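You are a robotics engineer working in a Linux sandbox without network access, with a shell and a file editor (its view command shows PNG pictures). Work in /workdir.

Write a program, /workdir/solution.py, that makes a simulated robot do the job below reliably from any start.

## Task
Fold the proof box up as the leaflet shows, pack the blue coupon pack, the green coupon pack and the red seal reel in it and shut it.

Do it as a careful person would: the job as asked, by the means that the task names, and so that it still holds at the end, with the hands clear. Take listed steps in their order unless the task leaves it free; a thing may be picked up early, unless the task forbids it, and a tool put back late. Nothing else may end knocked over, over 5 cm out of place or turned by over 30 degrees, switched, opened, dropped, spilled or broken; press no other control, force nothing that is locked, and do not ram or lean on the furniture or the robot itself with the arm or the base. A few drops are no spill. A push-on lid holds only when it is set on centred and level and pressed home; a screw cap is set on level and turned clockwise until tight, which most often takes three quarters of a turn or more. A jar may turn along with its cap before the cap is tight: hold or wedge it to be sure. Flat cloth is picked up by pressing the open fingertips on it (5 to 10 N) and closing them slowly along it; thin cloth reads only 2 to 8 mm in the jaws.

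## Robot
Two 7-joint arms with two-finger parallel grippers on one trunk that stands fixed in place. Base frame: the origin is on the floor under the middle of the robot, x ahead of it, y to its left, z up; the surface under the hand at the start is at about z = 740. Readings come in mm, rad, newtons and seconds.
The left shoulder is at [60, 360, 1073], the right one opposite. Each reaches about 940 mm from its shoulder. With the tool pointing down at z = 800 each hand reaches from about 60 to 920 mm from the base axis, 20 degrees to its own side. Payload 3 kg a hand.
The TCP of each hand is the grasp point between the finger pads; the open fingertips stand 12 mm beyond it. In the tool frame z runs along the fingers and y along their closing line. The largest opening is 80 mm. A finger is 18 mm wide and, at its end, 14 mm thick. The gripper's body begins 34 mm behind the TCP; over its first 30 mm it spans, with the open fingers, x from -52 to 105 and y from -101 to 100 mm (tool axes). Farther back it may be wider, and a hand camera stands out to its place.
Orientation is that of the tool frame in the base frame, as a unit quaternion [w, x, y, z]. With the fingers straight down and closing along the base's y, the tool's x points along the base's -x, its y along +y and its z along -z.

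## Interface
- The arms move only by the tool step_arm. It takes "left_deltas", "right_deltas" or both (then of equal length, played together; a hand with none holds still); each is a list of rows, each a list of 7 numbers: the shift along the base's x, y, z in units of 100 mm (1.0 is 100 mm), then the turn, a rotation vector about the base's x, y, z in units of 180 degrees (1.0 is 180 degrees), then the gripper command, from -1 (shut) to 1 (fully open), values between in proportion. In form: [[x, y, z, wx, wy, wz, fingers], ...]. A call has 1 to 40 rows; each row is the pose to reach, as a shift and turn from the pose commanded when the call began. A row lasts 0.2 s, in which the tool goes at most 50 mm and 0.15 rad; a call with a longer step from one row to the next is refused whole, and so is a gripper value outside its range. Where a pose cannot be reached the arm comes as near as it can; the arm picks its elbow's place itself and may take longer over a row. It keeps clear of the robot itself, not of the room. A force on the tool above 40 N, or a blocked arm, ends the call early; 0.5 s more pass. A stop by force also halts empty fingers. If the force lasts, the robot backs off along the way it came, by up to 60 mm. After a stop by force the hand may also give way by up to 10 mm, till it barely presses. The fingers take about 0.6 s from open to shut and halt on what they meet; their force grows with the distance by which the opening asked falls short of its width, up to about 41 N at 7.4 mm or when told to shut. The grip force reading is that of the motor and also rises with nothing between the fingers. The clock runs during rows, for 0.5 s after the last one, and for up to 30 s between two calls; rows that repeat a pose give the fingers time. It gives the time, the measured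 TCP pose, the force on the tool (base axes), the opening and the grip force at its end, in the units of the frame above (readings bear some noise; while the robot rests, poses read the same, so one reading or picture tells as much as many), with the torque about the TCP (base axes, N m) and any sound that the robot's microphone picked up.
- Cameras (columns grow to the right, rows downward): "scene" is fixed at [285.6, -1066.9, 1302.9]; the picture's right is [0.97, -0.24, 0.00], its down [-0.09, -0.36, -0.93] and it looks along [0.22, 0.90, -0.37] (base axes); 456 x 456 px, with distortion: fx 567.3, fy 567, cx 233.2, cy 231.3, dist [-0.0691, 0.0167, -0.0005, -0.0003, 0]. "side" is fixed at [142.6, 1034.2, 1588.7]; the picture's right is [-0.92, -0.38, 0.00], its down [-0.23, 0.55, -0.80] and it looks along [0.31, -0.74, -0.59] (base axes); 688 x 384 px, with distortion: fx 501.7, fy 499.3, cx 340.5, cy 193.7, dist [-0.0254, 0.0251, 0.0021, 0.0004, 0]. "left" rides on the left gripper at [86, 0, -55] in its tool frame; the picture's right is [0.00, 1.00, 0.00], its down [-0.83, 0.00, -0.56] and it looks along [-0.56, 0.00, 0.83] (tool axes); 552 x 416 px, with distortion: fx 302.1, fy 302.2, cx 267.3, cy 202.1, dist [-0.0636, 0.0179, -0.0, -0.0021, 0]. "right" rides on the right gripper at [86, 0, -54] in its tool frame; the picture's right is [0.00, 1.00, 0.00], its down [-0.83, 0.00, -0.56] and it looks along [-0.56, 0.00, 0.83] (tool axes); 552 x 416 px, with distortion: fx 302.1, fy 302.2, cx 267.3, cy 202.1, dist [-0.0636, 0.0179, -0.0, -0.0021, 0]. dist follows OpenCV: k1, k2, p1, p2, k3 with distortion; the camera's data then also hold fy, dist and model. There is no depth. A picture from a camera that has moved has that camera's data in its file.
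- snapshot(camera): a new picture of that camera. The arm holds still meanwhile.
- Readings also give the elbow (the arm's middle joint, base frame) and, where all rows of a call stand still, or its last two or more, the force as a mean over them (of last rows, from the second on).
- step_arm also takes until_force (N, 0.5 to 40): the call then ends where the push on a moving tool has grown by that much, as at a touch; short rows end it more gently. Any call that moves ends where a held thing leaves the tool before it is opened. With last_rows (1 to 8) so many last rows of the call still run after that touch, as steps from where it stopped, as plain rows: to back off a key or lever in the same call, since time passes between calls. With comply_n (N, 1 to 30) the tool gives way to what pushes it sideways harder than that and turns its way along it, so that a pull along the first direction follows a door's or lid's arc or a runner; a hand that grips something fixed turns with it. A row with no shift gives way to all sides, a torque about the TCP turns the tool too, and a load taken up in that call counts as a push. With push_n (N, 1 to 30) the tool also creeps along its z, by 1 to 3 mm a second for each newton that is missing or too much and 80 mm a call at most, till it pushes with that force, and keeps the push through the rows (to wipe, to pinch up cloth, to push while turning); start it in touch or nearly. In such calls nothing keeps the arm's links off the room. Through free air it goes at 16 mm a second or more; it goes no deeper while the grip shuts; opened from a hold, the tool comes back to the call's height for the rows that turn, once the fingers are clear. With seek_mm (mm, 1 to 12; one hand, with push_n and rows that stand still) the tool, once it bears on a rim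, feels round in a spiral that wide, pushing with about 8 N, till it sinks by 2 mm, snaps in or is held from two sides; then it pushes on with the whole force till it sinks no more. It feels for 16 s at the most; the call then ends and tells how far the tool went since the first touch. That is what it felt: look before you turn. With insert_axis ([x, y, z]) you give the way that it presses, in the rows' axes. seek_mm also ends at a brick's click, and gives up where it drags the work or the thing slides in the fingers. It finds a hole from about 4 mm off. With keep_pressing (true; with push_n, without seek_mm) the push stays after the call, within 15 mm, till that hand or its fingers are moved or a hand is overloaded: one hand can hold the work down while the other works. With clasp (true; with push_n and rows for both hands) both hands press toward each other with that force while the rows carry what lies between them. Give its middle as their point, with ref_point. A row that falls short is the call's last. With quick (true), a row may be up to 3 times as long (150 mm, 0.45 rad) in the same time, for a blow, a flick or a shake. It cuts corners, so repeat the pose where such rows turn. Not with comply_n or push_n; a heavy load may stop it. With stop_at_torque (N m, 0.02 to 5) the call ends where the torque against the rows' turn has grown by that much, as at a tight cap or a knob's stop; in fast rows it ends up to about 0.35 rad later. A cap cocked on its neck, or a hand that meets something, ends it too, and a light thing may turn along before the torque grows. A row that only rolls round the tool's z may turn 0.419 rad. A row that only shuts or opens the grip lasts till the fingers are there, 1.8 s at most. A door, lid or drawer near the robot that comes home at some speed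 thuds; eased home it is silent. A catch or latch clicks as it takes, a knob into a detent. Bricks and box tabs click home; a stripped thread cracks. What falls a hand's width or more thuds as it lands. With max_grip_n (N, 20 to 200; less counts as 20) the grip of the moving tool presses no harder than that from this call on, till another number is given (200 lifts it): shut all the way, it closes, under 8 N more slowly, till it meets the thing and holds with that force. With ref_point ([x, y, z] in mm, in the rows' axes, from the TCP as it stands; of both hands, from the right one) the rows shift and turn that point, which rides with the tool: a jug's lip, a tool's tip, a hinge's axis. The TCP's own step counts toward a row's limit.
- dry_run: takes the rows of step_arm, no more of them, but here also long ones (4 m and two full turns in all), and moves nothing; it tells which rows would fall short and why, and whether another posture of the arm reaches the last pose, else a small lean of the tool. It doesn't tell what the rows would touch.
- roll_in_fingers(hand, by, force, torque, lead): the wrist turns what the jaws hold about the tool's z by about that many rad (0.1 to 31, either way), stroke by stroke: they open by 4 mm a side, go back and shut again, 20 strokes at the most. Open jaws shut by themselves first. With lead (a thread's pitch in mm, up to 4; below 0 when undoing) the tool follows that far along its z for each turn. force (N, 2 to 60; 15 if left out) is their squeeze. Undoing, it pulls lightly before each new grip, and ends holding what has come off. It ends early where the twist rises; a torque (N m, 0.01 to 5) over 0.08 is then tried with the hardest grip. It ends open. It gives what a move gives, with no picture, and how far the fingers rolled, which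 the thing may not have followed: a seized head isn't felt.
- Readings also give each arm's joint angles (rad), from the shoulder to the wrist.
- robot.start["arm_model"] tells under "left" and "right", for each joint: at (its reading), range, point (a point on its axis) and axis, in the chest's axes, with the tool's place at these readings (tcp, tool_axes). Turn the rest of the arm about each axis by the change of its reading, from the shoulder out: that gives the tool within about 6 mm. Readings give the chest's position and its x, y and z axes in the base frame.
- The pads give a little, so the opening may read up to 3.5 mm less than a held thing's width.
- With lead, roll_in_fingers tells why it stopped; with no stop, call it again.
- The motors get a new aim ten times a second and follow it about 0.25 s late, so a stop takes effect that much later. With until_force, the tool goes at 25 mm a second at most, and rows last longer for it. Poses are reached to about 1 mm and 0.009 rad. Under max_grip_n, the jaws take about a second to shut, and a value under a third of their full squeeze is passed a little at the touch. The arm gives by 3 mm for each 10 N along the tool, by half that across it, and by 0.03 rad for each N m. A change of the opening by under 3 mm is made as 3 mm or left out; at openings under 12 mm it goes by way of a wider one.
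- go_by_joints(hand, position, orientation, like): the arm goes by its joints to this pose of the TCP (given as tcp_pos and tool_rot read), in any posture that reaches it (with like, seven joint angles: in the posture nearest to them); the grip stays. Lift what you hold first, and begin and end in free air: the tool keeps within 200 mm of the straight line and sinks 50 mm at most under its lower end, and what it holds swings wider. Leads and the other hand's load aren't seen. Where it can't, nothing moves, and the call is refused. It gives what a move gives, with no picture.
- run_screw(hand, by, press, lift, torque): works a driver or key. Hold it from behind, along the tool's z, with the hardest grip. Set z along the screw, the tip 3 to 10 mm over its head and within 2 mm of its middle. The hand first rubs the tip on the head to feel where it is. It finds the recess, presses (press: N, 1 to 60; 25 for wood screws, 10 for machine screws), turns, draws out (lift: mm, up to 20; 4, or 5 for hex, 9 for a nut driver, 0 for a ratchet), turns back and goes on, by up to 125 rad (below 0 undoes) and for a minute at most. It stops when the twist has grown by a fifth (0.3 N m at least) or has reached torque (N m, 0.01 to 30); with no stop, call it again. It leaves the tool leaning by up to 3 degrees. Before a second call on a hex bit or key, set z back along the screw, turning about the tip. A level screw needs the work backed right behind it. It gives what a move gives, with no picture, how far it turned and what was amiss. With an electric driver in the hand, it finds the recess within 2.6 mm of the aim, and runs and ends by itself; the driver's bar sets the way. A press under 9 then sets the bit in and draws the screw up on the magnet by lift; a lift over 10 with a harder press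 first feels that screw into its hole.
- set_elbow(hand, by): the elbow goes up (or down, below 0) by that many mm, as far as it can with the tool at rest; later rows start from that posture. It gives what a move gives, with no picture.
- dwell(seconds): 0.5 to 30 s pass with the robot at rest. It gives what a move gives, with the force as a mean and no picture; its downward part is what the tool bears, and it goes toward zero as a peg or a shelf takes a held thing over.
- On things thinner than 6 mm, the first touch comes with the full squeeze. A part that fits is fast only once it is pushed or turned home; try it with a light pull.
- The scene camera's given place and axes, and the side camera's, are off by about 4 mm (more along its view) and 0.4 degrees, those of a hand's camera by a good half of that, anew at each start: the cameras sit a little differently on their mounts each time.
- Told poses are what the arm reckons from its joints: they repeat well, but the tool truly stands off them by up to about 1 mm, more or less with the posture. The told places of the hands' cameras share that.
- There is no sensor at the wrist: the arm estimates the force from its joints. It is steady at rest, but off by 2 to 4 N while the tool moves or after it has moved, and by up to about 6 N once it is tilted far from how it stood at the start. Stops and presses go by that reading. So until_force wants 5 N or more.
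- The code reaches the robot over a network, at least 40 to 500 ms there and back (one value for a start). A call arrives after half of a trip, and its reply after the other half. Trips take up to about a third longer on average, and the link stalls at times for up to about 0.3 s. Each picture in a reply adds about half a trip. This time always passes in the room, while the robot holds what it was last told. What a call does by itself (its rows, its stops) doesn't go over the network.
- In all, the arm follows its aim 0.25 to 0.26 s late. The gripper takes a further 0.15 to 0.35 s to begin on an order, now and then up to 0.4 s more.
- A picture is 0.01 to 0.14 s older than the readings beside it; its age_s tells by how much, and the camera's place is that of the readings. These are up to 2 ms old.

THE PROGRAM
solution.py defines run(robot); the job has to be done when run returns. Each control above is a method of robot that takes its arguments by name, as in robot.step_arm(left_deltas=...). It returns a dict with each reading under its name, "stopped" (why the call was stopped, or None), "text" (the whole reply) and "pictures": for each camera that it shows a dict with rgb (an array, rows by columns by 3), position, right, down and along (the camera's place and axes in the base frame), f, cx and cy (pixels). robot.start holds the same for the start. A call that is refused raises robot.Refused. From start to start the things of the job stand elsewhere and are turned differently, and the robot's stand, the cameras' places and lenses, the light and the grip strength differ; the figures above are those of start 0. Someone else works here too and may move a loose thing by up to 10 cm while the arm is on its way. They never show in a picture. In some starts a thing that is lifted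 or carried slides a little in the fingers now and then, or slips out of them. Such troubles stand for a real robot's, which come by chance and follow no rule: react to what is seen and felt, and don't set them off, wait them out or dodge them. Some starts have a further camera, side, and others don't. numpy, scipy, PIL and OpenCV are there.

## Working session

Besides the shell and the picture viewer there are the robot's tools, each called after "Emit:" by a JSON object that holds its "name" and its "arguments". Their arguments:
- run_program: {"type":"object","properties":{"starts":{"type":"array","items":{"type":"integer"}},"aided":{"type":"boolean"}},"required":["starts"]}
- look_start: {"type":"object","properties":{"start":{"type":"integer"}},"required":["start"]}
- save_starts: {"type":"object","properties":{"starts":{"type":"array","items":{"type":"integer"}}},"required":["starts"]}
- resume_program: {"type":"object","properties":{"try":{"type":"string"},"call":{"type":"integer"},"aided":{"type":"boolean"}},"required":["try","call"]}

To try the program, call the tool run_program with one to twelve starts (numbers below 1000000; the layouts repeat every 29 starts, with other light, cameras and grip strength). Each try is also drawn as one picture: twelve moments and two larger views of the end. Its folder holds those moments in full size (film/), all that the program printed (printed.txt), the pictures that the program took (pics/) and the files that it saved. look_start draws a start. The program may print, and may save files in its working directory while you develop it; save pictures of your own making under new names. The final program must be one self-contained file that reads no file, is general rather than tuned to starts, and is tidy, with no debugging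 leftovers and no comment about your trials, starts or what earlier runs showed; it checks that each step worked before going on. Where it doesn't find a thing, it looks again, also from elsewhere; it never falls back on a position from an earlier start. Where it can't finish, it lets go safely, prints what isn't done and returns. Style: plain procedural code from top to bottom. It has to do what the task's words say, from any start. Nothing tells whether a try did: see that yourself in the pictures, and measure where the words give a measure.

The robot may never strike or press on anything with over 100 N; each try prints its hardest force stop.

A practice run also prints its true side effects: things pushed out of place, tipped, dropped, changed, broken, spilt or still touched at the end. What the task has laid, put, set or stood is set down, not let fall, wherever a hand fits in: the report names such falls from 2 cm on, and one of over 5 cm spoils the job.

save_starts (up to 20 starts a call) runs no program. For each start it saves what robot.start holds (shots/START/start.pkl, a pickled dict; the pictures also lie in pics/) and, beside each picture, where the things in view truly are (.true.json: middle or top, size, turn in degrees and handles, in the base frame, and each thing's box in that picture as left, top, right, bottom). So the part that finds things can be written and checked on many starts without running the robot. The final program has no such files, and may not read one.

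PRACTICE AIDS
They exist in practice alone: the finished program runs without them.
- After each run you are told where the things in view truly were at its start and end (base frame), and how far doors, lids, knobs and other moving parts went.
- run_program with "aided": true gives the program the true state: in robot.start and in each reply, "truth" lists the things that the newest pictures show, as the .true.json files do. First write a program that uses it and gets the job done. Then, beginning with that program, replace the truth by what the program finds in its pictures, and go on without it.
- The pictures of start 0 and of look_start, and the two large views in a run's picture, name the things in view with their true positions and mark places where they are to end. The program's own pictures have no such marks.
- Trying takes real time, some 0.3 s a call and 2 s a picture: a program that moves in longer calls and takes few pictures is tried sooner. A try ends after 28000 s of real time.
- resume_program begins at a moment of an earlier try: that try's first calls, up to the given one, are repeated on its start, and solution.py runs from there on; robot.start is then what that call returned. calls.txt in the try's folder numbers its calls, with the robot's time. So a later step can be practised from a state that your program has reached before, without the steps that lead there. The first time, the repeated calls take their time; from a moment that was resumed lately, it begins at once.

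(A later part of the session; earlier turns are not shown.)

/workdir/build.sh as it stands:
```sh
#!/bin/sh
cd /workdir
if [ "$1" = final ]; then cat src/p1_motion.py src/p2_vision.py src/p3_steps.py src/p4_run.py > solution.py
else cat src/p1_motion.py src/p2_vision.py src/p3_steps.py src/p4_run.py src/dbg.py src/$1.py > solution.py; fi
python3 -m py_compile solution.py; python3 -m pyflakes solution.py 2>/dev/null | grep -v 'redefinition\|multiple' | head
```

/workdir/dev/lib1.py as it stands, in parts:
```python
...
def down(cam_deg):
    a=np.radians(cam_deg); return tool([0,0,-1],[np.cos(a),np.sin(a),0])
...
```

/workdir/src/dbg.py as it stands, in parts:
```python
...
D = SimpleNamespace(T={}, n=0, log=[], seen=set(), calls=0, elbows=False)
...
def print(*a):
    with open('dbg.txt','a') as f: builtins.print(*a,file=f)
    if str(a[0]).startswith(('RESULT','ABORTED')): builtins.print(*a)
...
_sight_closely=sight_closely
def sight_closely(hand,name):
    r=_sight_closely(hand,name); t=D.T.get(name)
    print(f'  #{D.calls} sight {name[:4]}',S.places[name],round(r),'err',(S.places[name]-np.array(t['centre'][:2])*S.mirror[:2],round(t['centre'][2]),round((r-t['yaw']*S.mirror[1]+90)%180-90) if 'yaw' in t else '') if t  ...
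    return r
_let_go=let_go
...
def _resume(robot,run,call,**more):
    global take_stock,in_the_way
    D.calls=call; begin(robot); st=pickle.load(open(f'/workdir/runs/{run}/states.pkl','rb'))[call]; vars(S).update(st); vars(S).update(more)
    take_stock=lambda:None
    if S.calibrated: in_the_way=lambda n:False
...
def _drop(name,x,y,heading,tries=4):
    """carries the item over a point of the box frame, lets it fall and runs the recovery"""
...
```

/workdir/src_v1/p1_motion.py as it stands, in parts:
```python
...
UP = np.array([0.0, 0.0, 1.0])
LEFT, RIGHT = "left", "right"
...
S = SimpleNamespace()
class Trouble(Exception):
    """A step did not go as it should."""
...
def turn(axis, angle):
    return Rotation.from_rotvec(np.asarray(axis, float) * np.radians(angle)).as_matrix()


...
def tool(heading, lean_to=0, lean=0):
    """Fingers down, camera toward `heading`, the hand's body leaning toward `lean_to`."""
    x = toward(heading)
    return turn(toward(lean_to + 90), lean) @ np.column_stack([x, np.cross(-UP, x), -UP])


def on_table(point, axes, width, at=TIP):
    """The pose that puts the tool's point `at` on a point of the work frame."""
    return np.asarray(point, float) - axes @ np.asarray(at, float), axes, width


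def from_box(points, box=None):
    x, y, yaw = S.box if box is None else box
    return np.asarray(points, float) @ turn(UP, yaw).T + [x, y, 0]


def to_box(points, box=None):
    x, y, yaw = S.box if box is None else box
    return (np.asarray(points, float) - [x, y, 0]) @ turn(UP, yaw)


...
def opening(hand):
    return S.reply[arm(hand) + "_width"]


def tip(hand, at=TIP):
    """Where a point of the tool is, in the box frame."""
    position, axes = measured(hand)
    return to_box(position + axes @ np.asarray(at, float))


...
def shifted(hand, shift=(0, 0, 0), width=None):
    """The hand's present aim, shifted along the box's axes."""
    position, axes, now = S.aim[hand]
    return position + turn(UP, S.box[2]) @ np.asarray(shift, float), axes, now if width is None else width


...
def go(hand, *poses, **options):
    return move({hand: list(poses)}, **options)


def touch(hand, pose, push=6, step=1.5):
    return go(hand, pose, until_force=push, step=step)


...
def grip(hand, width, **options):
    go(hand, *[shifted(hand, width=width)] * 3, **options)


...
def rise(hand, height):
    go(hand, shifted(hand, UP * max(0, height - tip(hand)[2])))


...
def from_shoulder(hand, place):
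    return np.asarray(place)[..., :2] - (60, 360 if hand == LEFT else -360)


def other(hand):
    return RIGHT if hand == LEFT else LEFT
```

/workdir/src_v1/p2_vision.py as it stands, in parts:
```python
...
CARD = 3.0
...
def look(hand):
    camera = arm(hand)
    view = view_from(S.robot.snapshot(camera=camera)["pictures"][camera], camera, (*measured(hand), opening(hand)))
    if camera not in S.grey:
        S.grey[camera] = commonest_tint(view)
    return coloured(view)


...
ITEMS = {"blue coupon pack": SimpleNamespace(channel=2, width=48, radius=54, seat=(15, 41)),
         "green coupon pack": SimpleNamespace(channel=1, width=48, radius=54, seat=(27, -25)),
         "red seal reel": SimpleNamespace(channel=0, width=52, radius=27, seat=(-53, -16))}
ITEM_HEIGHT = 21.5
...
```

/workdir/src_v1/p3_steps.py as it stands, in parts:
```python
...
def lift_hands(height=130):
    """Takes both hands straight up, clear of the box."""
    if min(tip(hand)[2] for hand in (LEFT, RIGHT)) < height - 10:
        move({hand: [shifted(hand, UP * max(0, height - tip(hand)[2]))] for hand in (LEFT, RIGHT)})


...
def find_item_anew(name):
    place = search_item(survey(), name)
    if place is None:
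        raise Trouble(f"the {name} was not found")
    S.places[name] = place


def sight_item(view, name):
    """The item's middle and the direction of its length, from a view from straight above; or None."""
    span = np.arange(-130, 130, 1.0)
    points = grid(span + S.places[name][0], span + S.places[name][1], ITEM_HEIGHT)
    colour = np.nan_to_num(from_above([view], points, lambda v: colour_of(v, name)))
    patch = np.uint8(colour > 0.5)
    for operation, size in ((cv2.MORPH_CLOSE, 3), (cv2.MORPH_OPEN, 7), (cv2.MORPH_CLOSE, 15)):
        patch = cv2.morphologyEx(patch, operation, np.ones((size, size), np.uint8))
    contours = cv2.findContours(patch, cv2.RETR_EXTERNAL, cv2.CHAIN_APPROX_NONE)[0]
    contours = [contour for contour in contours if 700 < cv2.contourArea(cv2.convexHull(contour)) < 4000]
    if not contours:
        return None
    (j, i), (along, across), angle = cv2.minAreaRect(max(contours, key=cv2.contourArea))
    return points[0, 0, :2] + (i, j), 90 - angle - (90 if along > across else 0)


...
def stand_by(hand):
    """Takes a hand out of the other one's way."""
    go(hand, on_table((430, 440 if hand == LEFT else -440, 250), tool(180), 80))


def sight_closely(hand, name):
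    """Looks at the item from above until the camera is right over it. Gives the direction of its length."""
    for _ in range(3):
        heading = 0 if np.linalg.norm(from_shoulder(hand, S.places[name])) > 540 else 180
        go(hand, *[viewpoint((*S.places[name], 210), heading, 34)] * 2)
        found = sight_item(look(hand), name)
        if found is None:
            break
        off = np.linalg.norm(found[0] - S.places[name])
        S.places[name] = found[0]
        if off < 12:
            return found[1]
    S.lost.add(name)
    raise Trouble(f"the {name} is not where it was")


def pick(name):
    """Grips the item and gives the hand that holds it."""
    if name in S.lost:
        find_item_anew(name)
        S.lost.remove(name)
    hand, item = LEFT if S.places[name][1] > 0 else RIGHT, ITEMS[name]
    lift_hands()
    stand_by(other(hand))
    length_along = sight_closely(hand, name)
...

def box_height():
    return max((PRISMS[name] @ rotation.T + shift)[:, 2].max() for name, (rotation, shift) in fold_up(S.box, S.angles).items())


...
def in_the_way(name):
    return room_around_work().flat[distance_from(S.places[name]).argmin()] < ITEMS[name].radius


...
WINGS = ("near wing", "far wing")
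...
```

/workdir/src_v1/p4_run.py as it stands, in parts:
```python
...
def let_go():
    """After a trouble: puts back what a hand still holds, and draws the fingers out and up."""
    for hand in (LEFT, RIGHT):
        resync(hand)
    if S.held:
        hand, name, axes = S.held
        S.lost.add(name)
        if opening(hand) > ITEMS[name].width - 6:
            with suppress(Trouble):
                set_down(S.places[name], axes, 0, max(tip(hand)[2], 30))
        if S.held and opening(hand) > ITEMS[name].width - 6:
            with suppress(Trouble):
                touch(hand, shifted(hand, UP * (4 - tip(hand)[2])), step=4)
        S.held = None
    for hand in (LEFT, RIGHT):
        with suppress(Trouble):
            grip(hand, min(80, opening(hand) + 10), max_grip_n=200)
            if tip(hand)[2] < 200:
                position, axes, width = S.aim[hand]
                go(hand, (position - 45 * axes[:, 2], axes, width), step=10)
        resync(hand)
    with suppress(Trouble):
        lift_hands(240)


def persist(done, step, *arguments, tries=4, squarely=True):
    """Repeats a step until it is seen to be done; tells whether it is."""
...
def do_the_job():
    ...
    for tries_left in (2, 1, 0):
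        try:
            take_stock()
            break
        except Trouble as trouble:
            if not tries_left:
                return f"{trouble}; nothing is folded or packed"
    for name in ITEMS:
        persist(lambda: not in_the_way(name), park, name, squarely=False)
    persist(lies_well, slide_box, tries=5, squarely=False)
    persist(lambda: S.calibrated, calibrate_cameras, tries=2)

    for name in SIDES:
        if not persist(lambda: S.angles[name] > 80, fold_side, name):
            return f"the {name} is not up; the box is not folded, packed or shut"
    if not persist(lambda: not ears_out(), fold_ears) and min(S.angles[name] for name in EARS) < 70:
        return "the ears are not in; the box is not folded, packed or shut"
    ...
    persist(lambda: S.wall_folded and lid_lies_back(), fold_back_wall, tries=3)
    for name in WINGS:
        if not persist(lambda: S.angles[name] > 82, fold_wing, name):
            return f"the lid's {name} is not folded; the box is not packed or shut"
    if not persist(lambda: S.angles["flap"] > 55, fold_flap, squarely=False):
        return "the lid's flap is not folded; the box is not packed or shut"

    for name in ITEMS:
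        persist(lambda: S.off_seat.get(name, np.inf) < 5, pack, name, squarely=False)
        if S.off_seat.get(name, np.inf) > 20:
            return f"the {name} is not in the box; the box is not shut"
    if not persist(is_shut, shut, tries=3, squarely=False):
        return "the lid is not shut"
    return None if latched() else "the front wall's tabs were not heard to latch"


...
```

```bash
cd /workdir; d=$(ls -d runs/* | tail -1); echo $d; grep "DROP\|^[a-z ]*: \|limit" $d/dbg.txt | cut -c1-200
```

```text
runs/112_start83
DROP blue at (0, 215, 150) -> pic 6 [  2.2 215.   13. ] {'yaw': -28.0, 'tilt': 0}
DROPPED True [15.4 41.1 13. ] {'yaw': -1.0, 'tilt': 0} fw=89 iw=88 lfe=90 llw=88 ls=89 lid=4 lf=67 rfe=90 rlw=90 rs=89 wt=91
DROP blue at (0, 110, 200) -> pic 27 [  3.9 105.3  14. ] {'yaw': 22.0, 'tilt': 1}
DROPPED True [14.  40.5 13. ] {'yaw': 1.0, 'tilt': 0} fw=89 iw=88 lfe=90 llw=88 ls=89 lid=5 lf=67 rfe=90 rlw=90 rs=89 wt=91
DROP blue at (15, 41, 180) -> pic 48 [15.  42.3 13. ] {'yaw': 1.0, 'tilt': 0}
DROPPED True [15.1 41.7 13. ] {'yaw': 1.0, 'tilt': 0} fw=89 iw=88 lfe=90 llw=88 ls=89 lid=5 lf=67 rfe=90 rlw=90 rs=89 wt=91
DROP blue at (10, 297, 160) -> pic 69 [  1.  262.9  13. ] {'yaw': 2.0, 'tilt': 0}
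DROPPED True [14.6 39.9 13. ] {'yaw': 2.0, 'tilt': 0} fw=89 iw=88 lfe=90 llw=88 ls=89 lid=4 lf=54 rfe=90 rlw=90 rs=89 wt=91
DROP blue at (55, 84, 190) -> pic 90 [ 19.9 145.8  14. ] {'yaw': 20.0, 'tilt': 178}
DROPPED True [14.7 41.5 13. ] {'yaw': 1.0, 'tilt': 180} fw=89 iw=88 lfe=90 llw=88 ls=89 lid=4 lf=54 rfe=90 rlw=90 rs=89 wt=91
DROP blue at (87, 220, 210) -> pic 111 [ 53.5 222.   35. ] {'yaw': 46.0, 'tilt': 153}
pack blue coupon pack: the blue coupon pack has moved
pack blue coupon pack: the blue coupon pack has moved
pack blue coupon pack: the blue coupon pack has moved
pack blue coupon pack: the blue coupon pack has moved
DROPPED False [ 53.3 220.9  35. ] {'yaw': 46.0, 'tilt': 153} fw=89 iw=88 lfe=90 llw=88 ls=89 lid=1 lf=54 rfe=90 rlw=87 rs=89 wt=91
```

```bash
cd /workdir; python3 - <<'E'
p='src/p3_steps.py'; s=open(p).read()
old=s[s.index("def pick(name):"):s.index("def box_height():")]
new='''def near_box(name, margin):
    return np.all(abs(to_box((*S.places[name], 0))[:2] - (0, 105)) < (100 + margin, 200 + margin))


def propped_up(hand, name):
    """A last, slanting look at the item. It shows whether it has moved, and how high up it leans on the box."""
    view = look(hand)
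    found = sight_item(view, name)
    if found is not None:
        seems, should = found[0] - view.position[:2], S.places[name] - view.position[:2]
        nearer = np.clip(1 - should @ seems / (seems @ seems), 0, 0.35 * near_box(name, 70))
        if np.linalg.norm(seems * (1 - nearer) - should) < 20:
            return max(0, nearer * (view.position[2] - ITEM_HEIGHT) - 8)
    raise Trouble(f"the {name} has moved")


def pick(name):
    """Grips the item and gives the hand that holds it."""
    if name in S.lost:
        find_item_anew(name)
        S.lost.remove(name)
    hand, item = LEFT if S.places[name][1] > 0 else RIGHT, ITEMS[name]
    lift_hands()
    stand_by(other(hand))
    length_along = sight_closely(hand, name)
    least = 65 if hand == LEFT else 115
    heading = 180 if "reel" in name else (length_along - least) % 180 + least
    x, y = from_shoulder(hand, S.places[name])
    lean = np.interp(np.hypot(x, y), [260, 335, 770, 860], [15, 0, 0, -25])
    axes = tool(heading, np.degrees(np.arctan2(y, x)), lean)
    on_card = near_box(name, 0)
    width, low = item.width + (9 if on_card else 22), 6 + CARD * on_card + 30 * abs(axes[2, 1])

    def over(height, width):
        return on_table((*S.places[name], height), axes, width)

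    go(hand, over(110, 80), over(low + 55, 80), over(low + 55, 80))
    low += propped_up(hand, name)
    go(hand, over(low + 40, width), over(low + 30, width), over(low + 22, width))
    if touch(hand, over(low, width), push=12, step=5):
        raise Trouble(f"the fingers did not get round the {name}")
    go(hand, *[over(low, 0)] * 4, max_grip_n=30)
    if abs(opening(hand) - item.width + 1) > 4:
        raise Trouble(f"the {name} is not in the fingers")
    S.held = (hand, name, axes, low)
    return hand


def set_down(place, axes, floor, carry):
    """Carries the held item with its underside `carry` above the table and sets it down."""
    hand, name, _, low = S.held
    go(hand, shifted(hand, UP * (carry + low - tip(hand)[2])), step=25)
    go(hand, *[on_table((*place, carry + low), axes, 0)] * 2, step=30)
    if opening(hand) < ITEMS[name].width - 6:
        raise Trouble(f"the {name} slipped out")
    go(hand, on_table((*place, min(carry, floor + 52) + low), axes, 0), step=15)
    touch(hand, on_table((*place, floor + 2), axes, 0), step=4)
    S.places[name], S.held = np.array(place), None
    grip(hand, ITEMS[name].width + 7, max_grip_n=200)
    go(hand, shifted(hand, UP * 110), step=25)


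'''
s=s.replace(old,new); open(p,'w').write(s)
p='src/p4_run.py'; s=open(p).read()
s=s.replace("hand, name, axes = S.held","hand, name, axes, _ = S.held")
open(p,'w').write(s)
p='src/dbg.py'; s=open(p).read()
s+='''_propped_up=propped_up
def propped_up(hand,name):
    r=_propped_up(hand,name)
    if r: print('  propped',round(r),D.T[name]['centre'][2]-740 if name in D.T else '')
    return r
'''
open(p,'w').write(s)
E
cat > src/t3.py <<'E'
def run(robot):
    _resume(robot,'110_start83',373)
    for a in ((87,220,210),(0,325,100),(-87,240,130),(70,290,135),(-80,220,95),(-91,20,170)):
        if not _drop("blue coupon pack",*a): break
E
./build.sh t3
```

```text
(no output)
```

Emit:
{"name": "resume_program", "arguments": {"try": "runs/110_start83", "call": 373, "aided": true}}

```text
start 83: the program ran to its end; ended at 1004 s after 326 calls; force stops 1, the hardest at 42 N; side effects: blue coupon pack was let fall 3 cm into its place; picture: runs/113_start83/film.png
truly, at the start (base frame, mm): proof box middle [434.0, -100.0, 741.0], turned -10.0 degrees; blue coupon pack middle [366.0, 428.0, 750.0], turned -10.0 degrees; proof box inside top [435.0, -98.0, 743.0], turned -10.0 degrees; green coupon pack middle [599.0, 350.0, 750.0], turned -179.0 degrees; red seal reel middle [557.0, -405.0, 751.0], turned 161.0 degrees; proof box right side middle [548.0, -120.0, 741.0], turned to 0.0 degrees (shut 90.0, open 0.0); proof box lid flap middle [490.0, 212.0, 741.0], turned to 0.0 degrees (shut 90.0, open 0.0); proof box right lid wing middle [577.0, 97.0, 741.0], turned to 0.0 degrees (shut 90.0, open 0.0); proof box right front ear middle [528.0, -231.0, 741.0], turned to -0.0 degrees (shut 90.0, open 0.0); proof box lid middle [472.0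, 113.0, 741.0], turned to 0.0 degrees (shut 90.0, open 0.0); leaflet middle [775.0, 12.0, 873.0], turned -83.0 degrees; proof box right back ear middle [567.0, -12.0, 741.0], turned to 0.0 degrees (shut 90.0, open 0.0); proof box front wall middle [415.0, -209.0, 741.0], turned to -0.0 degrees (shut 90.0, open 0.0); proof box wall top middle [410.0, -236.0, 741.0], turned to -0.0 degrees (shut 90.0, open 0.0); proof box inner wall middle [405.0, -262.0, 741.0], turned to 0.0 degrees (shut 90.0, open 0.0); proof box back wall middle [454.0, 9.0, 741.0], turned to -0.0 degrees (shut 90.0, open 0.0)
truly, at the end (base frame, mm): proof box middle [470.0, -129.0, 750.0], turned -3.0 degrees; blue coupon pack middle [552.0, 177.0, 787.0], turned -47.0 degrees; proof box inside top [470.0, -128.0, 752.0], turned -3.0 degrees; green coupon pack middle [599.0, 350.0, 750.0], turned -179.0 degrees; red seal reel middle [557.0, -405.0, 751.0], turned 161.0 degrees; proof box wall top middle [466.0, -209.0, 805.0], turned to 90.8 degrees (shut 90.0, open 0.0); proof box inner wall middle [466.0, -207.0, 781.0], turned to 88.4 degrees (shut 90.0, open 0.0); proof box front wall middle [465.0, -214.0, 781.0], turned to 89.4 degrees (shut 90.0, open 0.0); proof box right side middle [561.0, -132.0, 774.0], turned to 89.2 degrees (shut 90.0, open 0.0); proof box right lid wing middle [569.0, 85.0, 760.0], turned to 84.7 degrees (shut 90.0, open 0.0); proof box left side middle [378.0, -123.0, 774.0], turned to 89.2 degrees (shut 90.0, open 0.0); proof box lid middle [480.0, 86.0, 741.0], turned to 2.5 degrees (shut 90.0, open 0.0); proof box lid flap middle [485.0, 178.0, 758.0], turned to 58.1 degrees (shut 90.0, open 0.0); proof box left lid wing middle [392.0, 94.0, 760.0], turned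 to 87.4 degrees (shut 90.0, open 0.0); proof box right back ear middle [538.0, -49.0, 768.0], turned to 92.9 degrees (shut 90.0, open 0.0); proof box left back ear middle [409.0, -43.0, 768.0], turned to 93.2 degrees (shut 90.0, open 0.0)
truly, parts that move: proof box right side turns from 90 (shut) to 0 (open) degrees: 0 at the start, 0 to 89.2 on the way, 89.2 at the end; proof box lid flap turns from 90 (shut) to 0 (open) degrees: 0 at the start, 0 to 67.5 on the way, 58.1 at the end; proof box right lid wing turns from 90 (shut) to 0 (open) degrees: 0 at the start, 0 to 89.7 on the way, 84.7 at the end; proof box right front ear turns from 90 (shut) to 0 (open) degrees: -0 at the start, -0 to 89.6 on the way, 89.6 at the end; proof box lid turns from 90 (shut) to 0 (open) degrees: 0 at the start, 0 to 4.4 on the way, 2.5 at the end; proof box right back ear turns from 90 (shut) to 0 (open) degrees: 0 at the start, 0 to 92.9 on the way, 92.9 at the end; proof box front wall turns from 90 (shut) to 0 (open) degrees: -0 at the start, -0 to 89.4 on the way, 89.4 at the end; proof box wall top turns from 90 (shut) to 0 (open) degrees: -0 at the start, -0 to 90.8 on the way, 90.8 at the end
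```

```bash
cd /workdir; d=$(ls -d runs/* | tail -1); echo $d; grep "DROP\|^[a-z ]*: \|limit\|propped" $d/dbg.txt | cut -c1-200
```

```text
runs/113_start83
DROP blue at (87, 220, 210) -> pic 6 [ 57.3 225.9  37. ] {'yaw': 34.0, 'tilt': 28}
  propped 21 37.0
DROPPED True [17.5 41.3 13. ] {'yaw': 3.0, 'tilt': 0} fw=89 iw=88 llw=88 ls=89 lid=4 lf=67 rbe=93 rfe=90 rlw=85 rs=89 wt=91
DROP blue at (0, 325, 100) -> pic 27 [ -6.7 368.4  10. ] {'yaw': -89.0, 'tilt': 0}
DROPPED True [16.4 41.9 13. ] {'yaw': 1.0, 'tilt': 0} fw=89 iw=88 llw=88 ls=89 lid=4 lf=64 rbe=93 rfe=90 rlw=85 rs=89 wt=91
DROP blue at (-87, 240, 130) -> pic 48 [-133.4  237.8   10. ] {'yaw': -81.0, 'tilt': 0}
  #544 [822] persist/pack/pick stopped in row 3 (left hand): the force on the tool passed its limit at 42 N (the readings are from  ('l', [335.0, 117.0, 791.0], [-1.2, 1.4, 10.5])
pack blue coupon pack: stopped in row 3 (left hand): the force on the tool passed its limit at 42 N (the readings are from after the stop); the commanded pose is now the measured one
pack blue coupon pack: the fingers did not get round the blue coupon pack
DROPPED True [15.9 41.1 13. ] {'yaw': -2.0, 'tilt': 0} fw=89 iw=88 llw=87 ls=89 lid=4 lf=64 rbe=93 rfe=90 rlw=85 rs=89 wt=91
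DROP blue at (70, 290, 135) -> pic 81 [ 68.1 308.7  47. ] {'yaw': -47.0, 'tilt': 7}
pack blue coupon pack: the blue coupon pack has moved
  TROUBLE 643 [('pack', 785), ('pick', 752), ('propped_up', 1580), ('propped_up', 728)]
pack blue coupon pack: the blue coupon pack has moved
  TROUBLE 659 [('pack', 785), ('pick', 752), ('propped_up', 1580), ('propped_up', 728)]
pack blue coupon pack: the blue coupon pack has moved
  TROUBLE 675 [('pack', 785), ('pick', 752), ('propped_up', 1580), ('propped_up', 728)]
pack blue coupon pack: the blue coupon pack has moved
  TROUBLE 691 [('pack', 785), ('pick', 752), ('propped_up', 1580), ('propped_up', 728)]
DROPPED False [ 67.6 307.7  47. ] {'yaw': -47.0, 'tilt': 7} fw=89 iw=88 lbe=93 llw=87 ls=89 lid=2 lf=58 rbe=93 rlw=85 rs=89 wt=91
```

```bash
cd /workdir; python3 dev/m.py 3 0.8 113:-8,-4,-3; ls runs/113_start83/pics/*.png | sort -t/ -k4 -n | tail -14 | xargs -n1 basename | tr '\n' ' '; tail -12 runs/113_start83/dbg.txt | cut -c1-200
```

```text
(365, 1326, 3) 3
724_left.png 725_right.png 728_left.png 730_left.png 731_scene.png 737_left.png 738_right.png 740_left.png 741_right.png 744_left.png 746_left.png 747_scene.png 753_left.png 754_right.png #667 persist: [ 469.  -126.8   -2.9] err [-0.5  2.8 -0.1] | bw=0 lid=-1 flap=59 nw=88 fw=84 | TRUE 
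#670 pack: [ 469.  -126.8   -2.9] err [-0.6  2.8 -0.1] | bw=0 lid=-1 flap=60 nw=88 fw=84 | TRUE 
  #673 sight blue [552.2 179.8] -48 err (array([0.2, 2.8]), 787, -1)
pack blue coupon pack: the blue coupon pack has moved
  TROUBLE 675 [('pack', 785), ('pick', 752), ('propped_up', 1580), ('propped_up', 728)]
#683 persist: [ 468.8 -127.1   -2.9] err [-0.7  2.5 -0.1] | bw=0 lid=-1 flap=59 nw=88 fw=84 | TRUE 
#686 pack: [ 468.9 -127.    -2.9] err [-0.7  2.6 -0. ] | bw=0 lid=-1 flap=59 nw=88 fw=84 | TRUE 
  #689 sight blue [551.5 180.6] -47 err (array([-0.5,  3.6]), 787, 0)
pack blue coupon pack: the blue coupon pack has moved
  TROUBLE 691 [('pack', 785), ('pick', 752), ('propped_up', 1580), ('propped_up', 728)]
#699 persist: [ 468.8 -126.8   -2.9] err [-0.7  2.7 -0.1] | bw=0 lid=0 flap=59 nw=88 fw=84 | TRUE 
DROPPED False [ 67.6 307.7  47. ] {'yaw': -47.0, 'tilt': 7} fw=89 iw=88 lbe=93 llw=87 ls=89 lid=2 lf=58 rbe=93 rlw=85 rs=89 wt=91
```

View /workdir/dev/a.png

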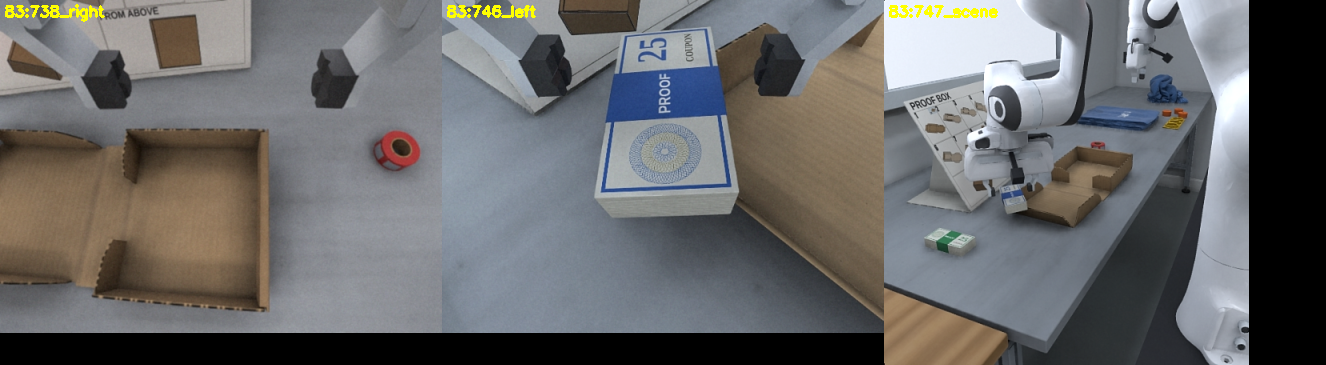

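```bash
cd /workdir; python3 - <<'E'
p='src/p3_steps.py'; s=open(p).read()
old=s[s.index("def near_box(name, margin):"):s.index("def set_down(")]
new='''def near_box(name, margin=70):
    return np.all(abs(to_box((*S.places[name], 0))[:2] - (0, 105)) < (90 + margin, 195 + margin))


def propped_up(hand, name):
    """A last, slanting look at the item. It shows whether it has moved, and how high up it leans on the box."""
    view = look(hand)
    found = sight_item(view, name)
    if found is not None:
        seems, should = found[0] - view.position[:2], S.places[name] - view.position[:2]
        nearer = np.clip(1 - should @ seems / (seems @ seems), 0, 0.35 * near_box(name))
        if np.linalg.norm(seems * (1 - nearer) - should) < 20:
            return max(0, nearer * (view.position[2] - ITEM_HEIGHT) - 8)
    raise Trouble(f"the {name} has moved")


def draw_clear(hand, name):
    """Slides an item away from the card that it has fallen against, with the fingertips on its top."""
    place, axes = to_box((*S.places[name], 0)), S.aim[hand][1]
    if near_box(name, 0):
        away = (0, 190 * (place[1] > 85), 0) - place
    else:
        away = place - np.clip(place, (-80, -80, 0), (80, 290, 0))
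    rise(hand, 85)
    go(hand, *[on_table((*S.places[name], 85), axes, 0)] * 3)
    if touch(hand, on_table((*S.places[name], 15), axes, 0), step=4):
        go(hand, shifted(hand, away * 35 / np.linalg.norm(away)), step=4, push_n=7)
        S.places[name] = from_box(tip(hand))[:2]


def pick(name):
    """Grips the item and gives the hand that holds it."""
    if name in S.lost:
        find_item_anew(name)
        S.lost.remove(name)
    hand, item = LEFT if S.places[name][1] > 0 else RIGHT, ITEMS[name]
    lift_hands()
    stand_by(other(hand))
    length_along = sight_closely(hand, name)
    least = 65 if hand == LEFT else 115
    heading = 180 if "reel" in name else (length_along - least) % 180 + least
    x, y = from_shoulder(hand, S.places[name])
    lean = np.interp(np.hypot(x, y), [260, 335, 770, 860], [15, 0, 0, -25])
    axes = tool(heading, np.degrees(np.arctan2(y, x)), lean)
    cramped = near_box(name) and box_height() > 15
    width, low = item.width + (9 if cramped else 22), 6 + CARD * near_box(name, 10) + 30 * abs(axes[2, 1])

    def over(height, width):
        return on_table((*S.places[name], height), axes, width)

    go(hand, over(110, 80), *[over(low + (75 if cramped else 55), 80)] * 2)
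    low += propped_up(hand, name)
    go(hand, *[over(low + height, width) for height in ((60, 55, 50) if cramped else (40, 30, 22))])
    blocked = touch(hand, over(low, width), push=12, step=5)
    if not blocked:
        go(hand, *[over(low, 0)] * 4, max_grip_n=30)
    if blocked or abs(opening(hand) - item.width + 1) > 4:
        grip(hand, width, max_grip_n=200)
        if cramped:
            draw_clear(hand, name)
        raise Trouble(f"the fingers did not get round the {name}")
    S.held = (hand, name, axes, low)
    return hand


'''
s=s.replace(old,new); open(p,'w').write(s)
E
cat > src/t3.py <<'E'
def run(robot):
    _resume(robot,'110_start83',373)
    for a in ((70,290,135),(56,220,90),(-116,220,90),(62,0,90),(-80,220,95),(-91,20,170),(0,-50,180)):
        if not _drop("blue coupon pack",*a,tries=5): break
E
./build.sh t3
```

```text
(no output)
```

Emit:
{"name": "resume_program", "arguments": {"try": "runs/110_start83", "call": 373, "aided": true}}

```text
start 83: the program ran to its end; ended at 1274 s after 502 calls; force stops 0; side effects: none; picture: runs/114_start83/film.png
truly, at the start (base frame, mm): proof box middle [434.0, -100.0, 741.0], turned -10.0 degrees; blue coupon pack middle [366.0, 428.0, 750.0], turned -10.0 degrees; proof box inside top [435.0, -98.0, 743.0], turned -10.0 degrees; green coupon pack middle [599.0, 350.0, 750.0], turned -179.0 degrees; red seal reel middle [557.0, -405.0, 751.0], turned 161.0 degrees; proof box right side middle [548.0, -120.0, 741.0], turned to 0.0 degrees (shut 90.0, open 0.0); proof box lid flap middle [490.0, 212.0, 741.0], turned to 0.0 degrees (shut 90.0, open 0.0); proof box right lid wing middle [577.0, 97.0, 741.0], turned to 0.0 degrees (shut 90.0, open 0.0); proof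 box right front ear middle [528.0, -231.0, 741.0], turned to -0.0 degrees (shut 90.0, open 0.0); proof box lid middle [472.0, 113.0, 741.0], turned to 0.0 degrees (shut 90.0, open 0.0); leaflet middle [775.0, 12.0, 873.0], turned -83.0 degrees; proof box right back ear middle [567.0, -12.0, 741.0], turned to 0.0 degrees (shut 90.0, open 0.0); proof box front wall middle [415.0, -209.0, 741.0], turned to -0.0 degrees (shut 90.0, open 0.0); proof box wall top middle [410.0, -236.0, 741.0], turned to -0.0 degrees (shut 90.0, open 0.0); proof box inner wall middle [405.0, -262.0, 741.0], turned to 0.0 degrees (shut 90.0, open 0.0); proof box back wall middle [454.0, 9.0, 741.0], turned to -0.0 degrees (shut 90.0, open 0.0)
truly, at the end (base frame, mm): proof box middle [456.0, -174.0, 747.0], turned -5.0 degrees; blue coupon pack middle [486.0, -3.0, 767.0], turned 83.0 degrees; proof box inside top [456.0, -172.0, 749.0], turned -5.0 degrees; green coupon pack middle [599.0, 350.0, 750.0], turned -179.0 degrees; red seal reel middle [557.0, -405.0, 751.0], turned 161.0 degrees; proof box wall top middle [448.0, -254.0, 800.0], turned to 90.7 degrees (shut 90.0, open 0.0); proof box inner wall middle [449.0, -252.0, 777.0], turned to 88.4 degrees (shut 90.0, open 0.0); proof box front wall middle [448.0, -259.0, 777.0], turned to 89.4 degrees (shut 90.0, open 0.0); proof box right side middle [548.0, -181.0, 771.0], turned to 89.2 degrees (shut 90.0, open 0.0); proof box lid flap middle [485.0, 131.0, 759.0], turned to 61.3 degrees (shut 90.0, open 0.0); proof box left lid wing middle [388.0, 53.0, 760.0], turned to 83.6 degrees (shut 90.0, open 0.0); proof box right lid wing middle [564.0, 36.0, 760.0], turned to 88.5 degrees (shut 90.0, open 0.0); proof box lid middle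 [477.0, 41.0, 742.0], turned to 0.0 degrees (shut 90.0, open 0.0); proof box left side middle [365.0, -164.0, 771.0], turned to 89.2 degrees (shut 90.0, open 0.0); proof box right back ear middle [529.0, -97.0, 766.0], turned to 92.8 degrees (shut 90.0, open 0.0); proof box left back ear middle [399.0, -85.0, 766.0], turned to 93.1 degrees (shut 90.0, open 0.0)
truly, parts that move: proof box right side turns from 90 (shut) to 0 (open) degrees: 0 at the start, 0 to 89.3 on the way, 89.2 at the end; proof box lid flap turns from 90 (shut) to 0 (open) degrees: 0 at the start, 0 to 67.5 on the way, 61.3 at the end; proof box right lid wing turns from 90 (shut) to 0 (open) degrees: 0 at the start, 0 to 89.7 on the way, 88.5 at the end; proof box right front ear turns from 90 (shut) to 0 (open) degrees: -0 at the start, -0 to 89.6 on the way, 89.6 at the end; proof box lid turns from 90 (shut) to 0 (open) degrees: 0 at the start, 0 to 4.9 on the way, 0 at the end; proof box right back ear turns from 90 (shut) to 0 (open) degrees: 0 at the start, 0 to 92.9 on the way, 92.8 at the end; proof box front wall turns from 90 (shut) to 0 (open) degrees: -0 at the start, -0 to 89.4 on the way, 89.4 at the end; proof box wall top turns from 90 (shut) to 0 (open) degrees: -0 at the start, -0 to 90.8 on the way, 90.7 at the end
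```

```bash
cd /workdir; d=$(ls -d runs/* | tail -1); echo $d; grep "DROP\|^[a-z ]*: \|limit\|  propped" $d/dbg.txt | cut -c1-200
```

```text
runs/114_start83
DROP blue at (70, 290, 135) -> pic 6 [ 71.7 300.8  49. ] {'yaw': -47.0, 'tilt': 6}
  propped 32 49.0
DROPPED True [15.8 43.3 13. ] {'yaw': 1.0, 'tilt': 0} fw=89 iw=88 llw=88 ls=89 lid=4 lf=61 rbe=93 rfe=90 rlw=89 rs=89 wt=91
DROP blue at (56, 220, 90) -> pic 28 [ 54.8 222.3  13. ] {'yaw': -89.0, 'tilt': 0}
pack blue coupon pack: the fingers did not get round the blue coupon pack
DROPPED True [16.8 42.6 13. ] {'yaw': 2.0, 'tilt': 0} fw=89 iw=88 llw=88 ls=89 lid=4 lf=61 rbe=93 rfe=90 rlw=88 rs=89 wt=91
DROP blue at (-116, 220, 90) -> pic 55 [-117.2  221.3   10. ] {'yaw': -89.0, 'tilt': 0}
pack blue coupon pack: the fingers did not get round the blue coupon pack
DROPPED True [16. 41. 13.] {'yaw': 1.0, 'tilt': 0} fw=89 iw=88 llw=87 ls=89 lid=4 lf=61 rbe=93 rfe=90 rlw=88 rs=89 wt=91
DROP blue at (62, 0, 90) -> pic 82 [61.5  1.3 13. ] {'yaw': -88.0, 'tilt': 0}
pack blue coupon pack: the fingers did not get round the blue coupon pack
pack blue coupon pack: the fingers did not get round the blue coupon pack
DROPPED True [12.3 41.4 13. ] {'yaw': -180.0, 'tilt': 0} fw=89 iw=88 llw=87 ls=89 lid=5 lf=61 rbe=93 rfe=90 rlw=88 rs=89 wt=91
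DROP blue at (-80, 220, 95) -> pic 116 [-40.6 247.4  27. ] {'yaw': 90.0, 'tilt': 90}
  propped 6 27.0
pack blue coupon pack: the fingers did not get round the blue coupon pack
  propped 6 27.0
pack blue coupon pack: the fingers did not get round the blue coupon pack
  propped 6 27.0
pack blue coupon pack: the fingers did not get round the blue coupon pack
  propped 6 27.0
pack blue coupon pack: the fingers did not get round the blue coupon pack
  propped 6 27.0
pack blue coupon pack: the fingers did not get round the blue coupon pack
DROPPED False [ 13.5 171.   27. ] {'yaw': 83.0, 'tilt': 90} fw=89 iw=88 lbe=93 llw=84 ls=89 lf=61 rbe=93 rlw=88 rs=89 wt=91
```

```bash
cd /workdir; tail -32 runs/114_start83/dbg.txt | cut -c1-170; python3 dev/m.py 3 0.7 114:-13,-12,-11,-5,-4,-3
```

```text
#752 pack: [ 448.4 -119.4   -0.1] err [-0.3  2.6 -0.1] | bw=0 lid=-1 flap=63 nw=84 fw=89 | TRUE 
  #755 go_by_joints right 
  #766 sight blue [407.5 127.5] 0 err (array([-0.5,  1.5]), 767, -90)
  propped 6 27.0
pack blue coupon pack: the fingers did not get round the blue coupon pack
  TROUBLE 775 [('pack', 802), ('pick', 775)]
#783 persist: [ 451.2 -130.9   -1.1] err [-0.4  2.2 -0. ] | bw=0 lid=0 flap=62 nw=84 fw=89 | TRUE lbe=93
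#786 pack: [ 451.1 -130.2   -1.2] err [-0.5  2.9 -0.1] | bw=0 lid=-1 flap=64 nw=84 fw=89 | TRUE 
  #789 sight blue [425.6 107.3] 0 err (array([-0.4,  2.3]), 767, -89)
  propped 6 27.0
pack blue coupon pack: the fingers did not get round the blue coupon pack
  TROUBLE 798 [('pack', 802), ('pick', 775)]
#806 persist: [ 449.2 -148.6   -3.5] err [-0.8  1.9 -0. ] | bw=0 lid=-3 flap=-14 nw=83 fw=85 | TRUE 
#809 pack: [ 449.5 -147.5   -3.6] err [-0.6  3.1 -0.2] | bw=0 lid=-1 flap=-18 nw=83 fw=88 | TRUE 
  #812 sight blue [439.9  80.8] -4 err (array([-0.1,  1.8]), 767, -90)
  propped 6 27.0
pack blue coupon pack: the fingers did not get round the blue coupon pack
  TROUBLE 821 [('pack', 802), ('pick', 775)]
#829 persist: [ 452.9 -161.4   -4.7] err [-0.8  2.3 -0.2] | bw=-1 lid=0 flap=-23 nw=83 fw=88 | TRUE 
#832 pack: [ 452.9 -160.7   -4.8] err [-0.8  3.  -0.3] | bw=-1 lid=0 flap=-20 nw=83 fw=89 | TRUE 
  #835 sight blue [454.6  57.7] -5 err (array([-0.4,  2.7]), 767, -90)
  propped 6 27.0
pack blue coupon pack: the fingers did not get round the blue coupon pack
  TROUBLE 844 [('pack', 802), ('pick', 775)]
#852 persist: [ 455.2 -167.6   -5.1] err [-0.8  2.5 -0.2] | bw=-2 lid=1 flap=-21 nw=83 fw=88 | TRUE 
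#855 pack: [ 455.1 -167.2   -5.2] err [-0.9  2.8 -0.3] | bw=-1 lid=0 flap=-20 nw=83 fw=89 | TRUE 
  #858 sight blue [469.5  26.7] -5 err (array([-0.5,  1.7]), 767, -89)
  propped 6 27.0
pack blue coupon pack: the fingers did not get round the blue coupon pack
  TROUBLE 867 [('pack', 802), ('pick', 775)]
#875 persist: [ 456.  -171.9   -5.5] err [ 0.   2.1 -0.1] | bw=-2 lid=1 flap=-21 nw=84 fw=89 | TRUE 
DROPPED False [ 13.5 171.   27. ] {'yaw': 83.0, 'tilt': 90} fw=89 iw=88 lbe=93 llw=84 ls=89 lf=61 rbe=93 rlw=88 rs=89 wt=91
(638, 1158, 3) 6
```

View /workdir/dev/a.png

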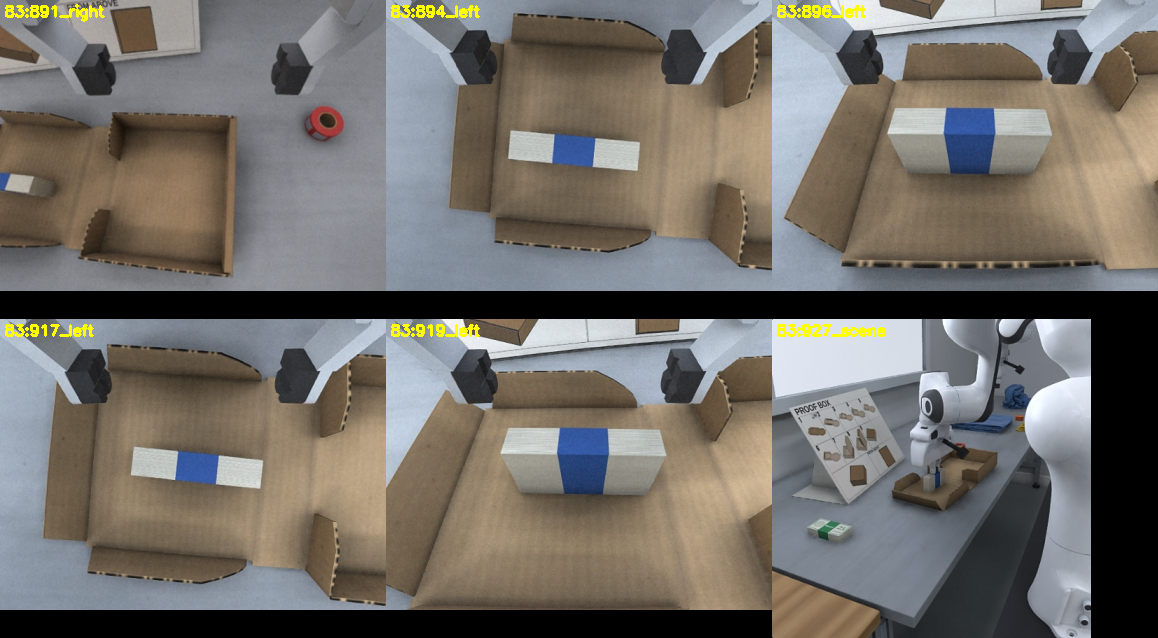

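```bash
cd /workdir; python3 - <<'E'
p='src/p3_steps.py'; s=open(p).read()
def rep(a,b):
    global s
    assert s.count(a)==1,(a,s.count(a)); s=s.replace(a,b)
rep('''    """The item's middle and the direction of its length, from a view from straight above; or None."""''',
    '''    """The middle of the item's colour, its size and the direction across that, seen from straight above; or None."""''')
rep('''    return points[0, 0, :2] + (i, j), 90 - angle - (90 if along > across else 0)''',
    '''    return points[0, 0, :2] + (i, j), max(along, across), 90 - angle - (90 if along > across else 0)''')
rep('''Gives the direction of its length."""''','''Gives its width and the direction of its length."""''')
rep('''            return found[1]
    S.lost''','''            return found[1:]
    S.lost''')
old=s[s.index("def draw_clear("):s.index("def pick(name):")]
new='''def toward_room(name):
    """The direction, in the box frame, that leads an item away from the standing card beside it."""
    place = to_box((*S.places[name], 0))
    if near_box(name, 0):
        away = (0, 190 * (place[1] > 85), 0) - place
    else:
        away = place - np.clip(place, (-80, -80, 0), (80, 290, 0))
    return away / np.linalg.norm(away)


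def draw_clear(hand, name, axes):
    """Slides an item that has fallen against the card away from it, with the fingertips on its top."""
    rise(hand, 85)
    go(hand, *[on_table((*S.places[name], 85), axes, 0)] * 3)
    if touch(hand, on_table((*S.places[name], 15), axes, 0), step=4):
        go(hand, shifted(hand, toward_room(name) * 35), step=4, push_n=7)
        S.places[name] = from_box(tip(hand))[:2]


def lay_flat(hand, name, axes):
    """Tips over a pack that has fallen on its edge."""
    across = axes[:2, 0] * np.sign(axes[:, 0] @ turn(UP, S.box[2]) @ toward_room(name))
    go(hand, *[on_table((*S.places[name] - 26 * across, height), axes, 0) for height in (110, 70, 70)])
    go(hand, *[on_table((*S.places[name] + way * across, 42), axes, 0) for way in (-26, 15)], until_force=12, step=5)
    rise(hand, 110)


'''
rep(old,new)
rep('''    length_along = sight_closely(hand, name)
    least =''','''    size, length_along = sight_closely(hand, name)
    least =''')
rep('''    cramped = near_box(name) and box_height() > 15
''','''    if size < item.width - 6:
        lay_flat(hand, name, axes)
        raise Trouble(f"the {name} did not lie flat")
    cramped = near_box(name) and box_height() > 15
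''')
rep("draw_clear(hand, name)\n","draw_clear(hand, name, axes)\n")
rep('''    length_along = sight_closely(hand, name)
    askew''','''    _, length_along = sight_closely(hand, name)
    askew''')
open(p,'w').write(s)
p='src/p4_run.py'; s=open(p).read()
rep('''        persist(lambda: not in_the_way(name), park, name, squarely=False)''','''        persist(lambda: not in_the_way(name), park, name, tries=7, squarely=False)''')
rep('''pack, name, squarely=False)''','''pack, name, tries=8, squarely=False)''')
rep('''    if not persist(is_shut''','''    for name in WINGS:  # an item that slipped out may have bent them open
        persist(lambda: S.angles[name] > 80, fold_wing, name, squarely=False)
    persist(lambda: S.angles["flap"] > 55, fold_flap, squarely=False)
    if not persist(is_shut''')
open(p,'w').write(s)
p='src/dbg.py'; s=open(p).read()
rep("r=_sight_closely(hand,name); t=","R=_sight_closely(hand,name); r=R[1]; t=")
rep("""S.places[name],round(r),'err',""","""S.places[name],round(r),'size',round(R[0]),'err',""")
rep("""if t else '')
    return r""","""if t else '')
    return R""")
open(p,'w').write(s)
E
cat > dev/t_size.py <<'E'
import sys; sys.path.insert(0,'dev')
print(open('dev/off.py').read())
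E
python3 dev/t_size.py
```

```text
# offline helpers: exec the program parts, rebuild views from a run's log
import pickle,glob,os,sys,time,json
for f in ('p1_motion','p2_vision','p3_steps'):
    if os.path.exists(f'/workdir/src/{f}.py'): exec(open(f'/workdir/src/{f}.py').read())
np.set_printoptions(suppress=True,precision=1,linewidth=170)
def rundir(n,s=None): return glob.glob(f'/workdir/runs/{n:03d}_start{s if s is not None else "*"}')[0]
def reset(m=1):
    S.mirror=np.array([1.,m,1.]); S.mount={LEFT:np.zeros(6),RIGHT:np.zeros(6)}; S.grey={}; S.box=np.zeros(3)
def loadlog(d):
    log=[e for e in pickle.load(open(d+'/log.pkl','rb')) if e['cam']!='scene']
    fs=sorted((f for f in glob.glob(d+'/pics/*.png') if not os.path.basename(f).startswith('000') and 'scene' not in f),key=lambda f:int(os.path.basename(f).split('_')[0]))
    for e,f in zip(log,fs[-len(log):]): e['file']=f
    return log
def mkview(e,colour=True):
    S.reply=e['reply']; shot=dict(e['pic'],rgb=cv2.imread(e['file'])[:,:,::-1]); h=arm(e['cam'])
    v=view_from(shot,e['cam'],(*measured(h),opening(h)))
    if e['cam'] not in S.grey: S.grey[e['cam']]=commonest_tint(v)
    return coloured(v)
NAMES={'front wall':'front wall','wall top':'wall top','inner wall':'inner wall','back wall':'back wall','lid':'lid','flap':'lid flap'}
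def truthof(es):
    T={}
    for e in es:
        for t in e['truth'] or []: T[t['name'].replace('proof box ','')]=t
    return T
PIV={'right side':(91.5,0),'left side':(-91.5,0),'front wall':(0,-86.5),'back wall':(0,86.5)}
def tbox(T):
    m=S.mirror[1]
    P=[(0,0)] if 'proof box' in T else []; Q=[T['proof box']['centre'][:2]] if P else []
    for n in PIV:
        if n in T: P.append(PIV[n]); Q.append(T[n]['pivot'][:2])
    if 'lid' in T and abs(T.get('back wall',{'now':9})['now'])<3: P.append((0,134.5)); Q.append(T['lid']['pivot'][:2])
    if 'lid flap' in T and abs(T['lid flap']['pivot'][2]-741.5)<8: P.append((0,297.7)); Q.append(T['lid flap']['pivot'][:2])
    if len(P)<3: return np.full(3,np.nan)
    P=np.array(P,float)@[1,1j]; Q=np.array(Q,float)@[1,1j]
    e=np.sum((Q-Q.mean())*np.conj(P-P.mean())); e/=abs(e); o=Q.mean()-e*P.mean(); yaw=np.degrees(np.angle(e))
    if m<0: yaw=(180-yaw+180)%360-180
    return np.array([o.real,o.imag*m,yaw])
def tangles(T):
    a={n:0. for n in PANELS}
    for n,k in NAMES.items():
        if k in T: a[n]=T[k]['now']
    for s,k in zip(('near','far'),('left','right')[::int(S.mirror[1])]):
        for n,q in (('side','side'),('front ear','front ear'),('back ear','back ear'),('wing','lid wing')):
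            if f'{k} {q}' in T: a[f'{s} {n}']=T[f'{k} {q}']['now']
    return a
FLAT={n:0. for n in PANELS}
def draw(v,box,angles,sc=2):
    im=np.clip(v.rgb[...,::-1]*min(2,125/np.median(v.rgb)),0,255).astype(np.uint8); im[v.clear==0]//=2
    im=cv2.resize(im,None,fx=sc,fy=sc,interpolation=cv2.INTER_CUBIC)
    pl=fold_up(box,angles); e=edges_seen(v,pl,4)
    for n,(R,t) in pl.items():
        P=PRISMS[n][len(PRISMS[n])//2:]@R.T+t
        Q=np.concatenate([a+(b-a)*np.linspace(0,1,8)[:,None] for a,b in zip(P,np.roll(P,-1,0))])
        cv2.polylines(im,[np.int32(((pixels(v,Q)+.5)*sc-.5)*16)],True,(255,255,0),1,cv2.LINE_AA,4)
    for p in through_lens(v,e.target): cv2.circle(im,tuple(np.int32((p+.5)*sc)),2,(0,0,255),-1)
    return im[::-1,::-1]
```

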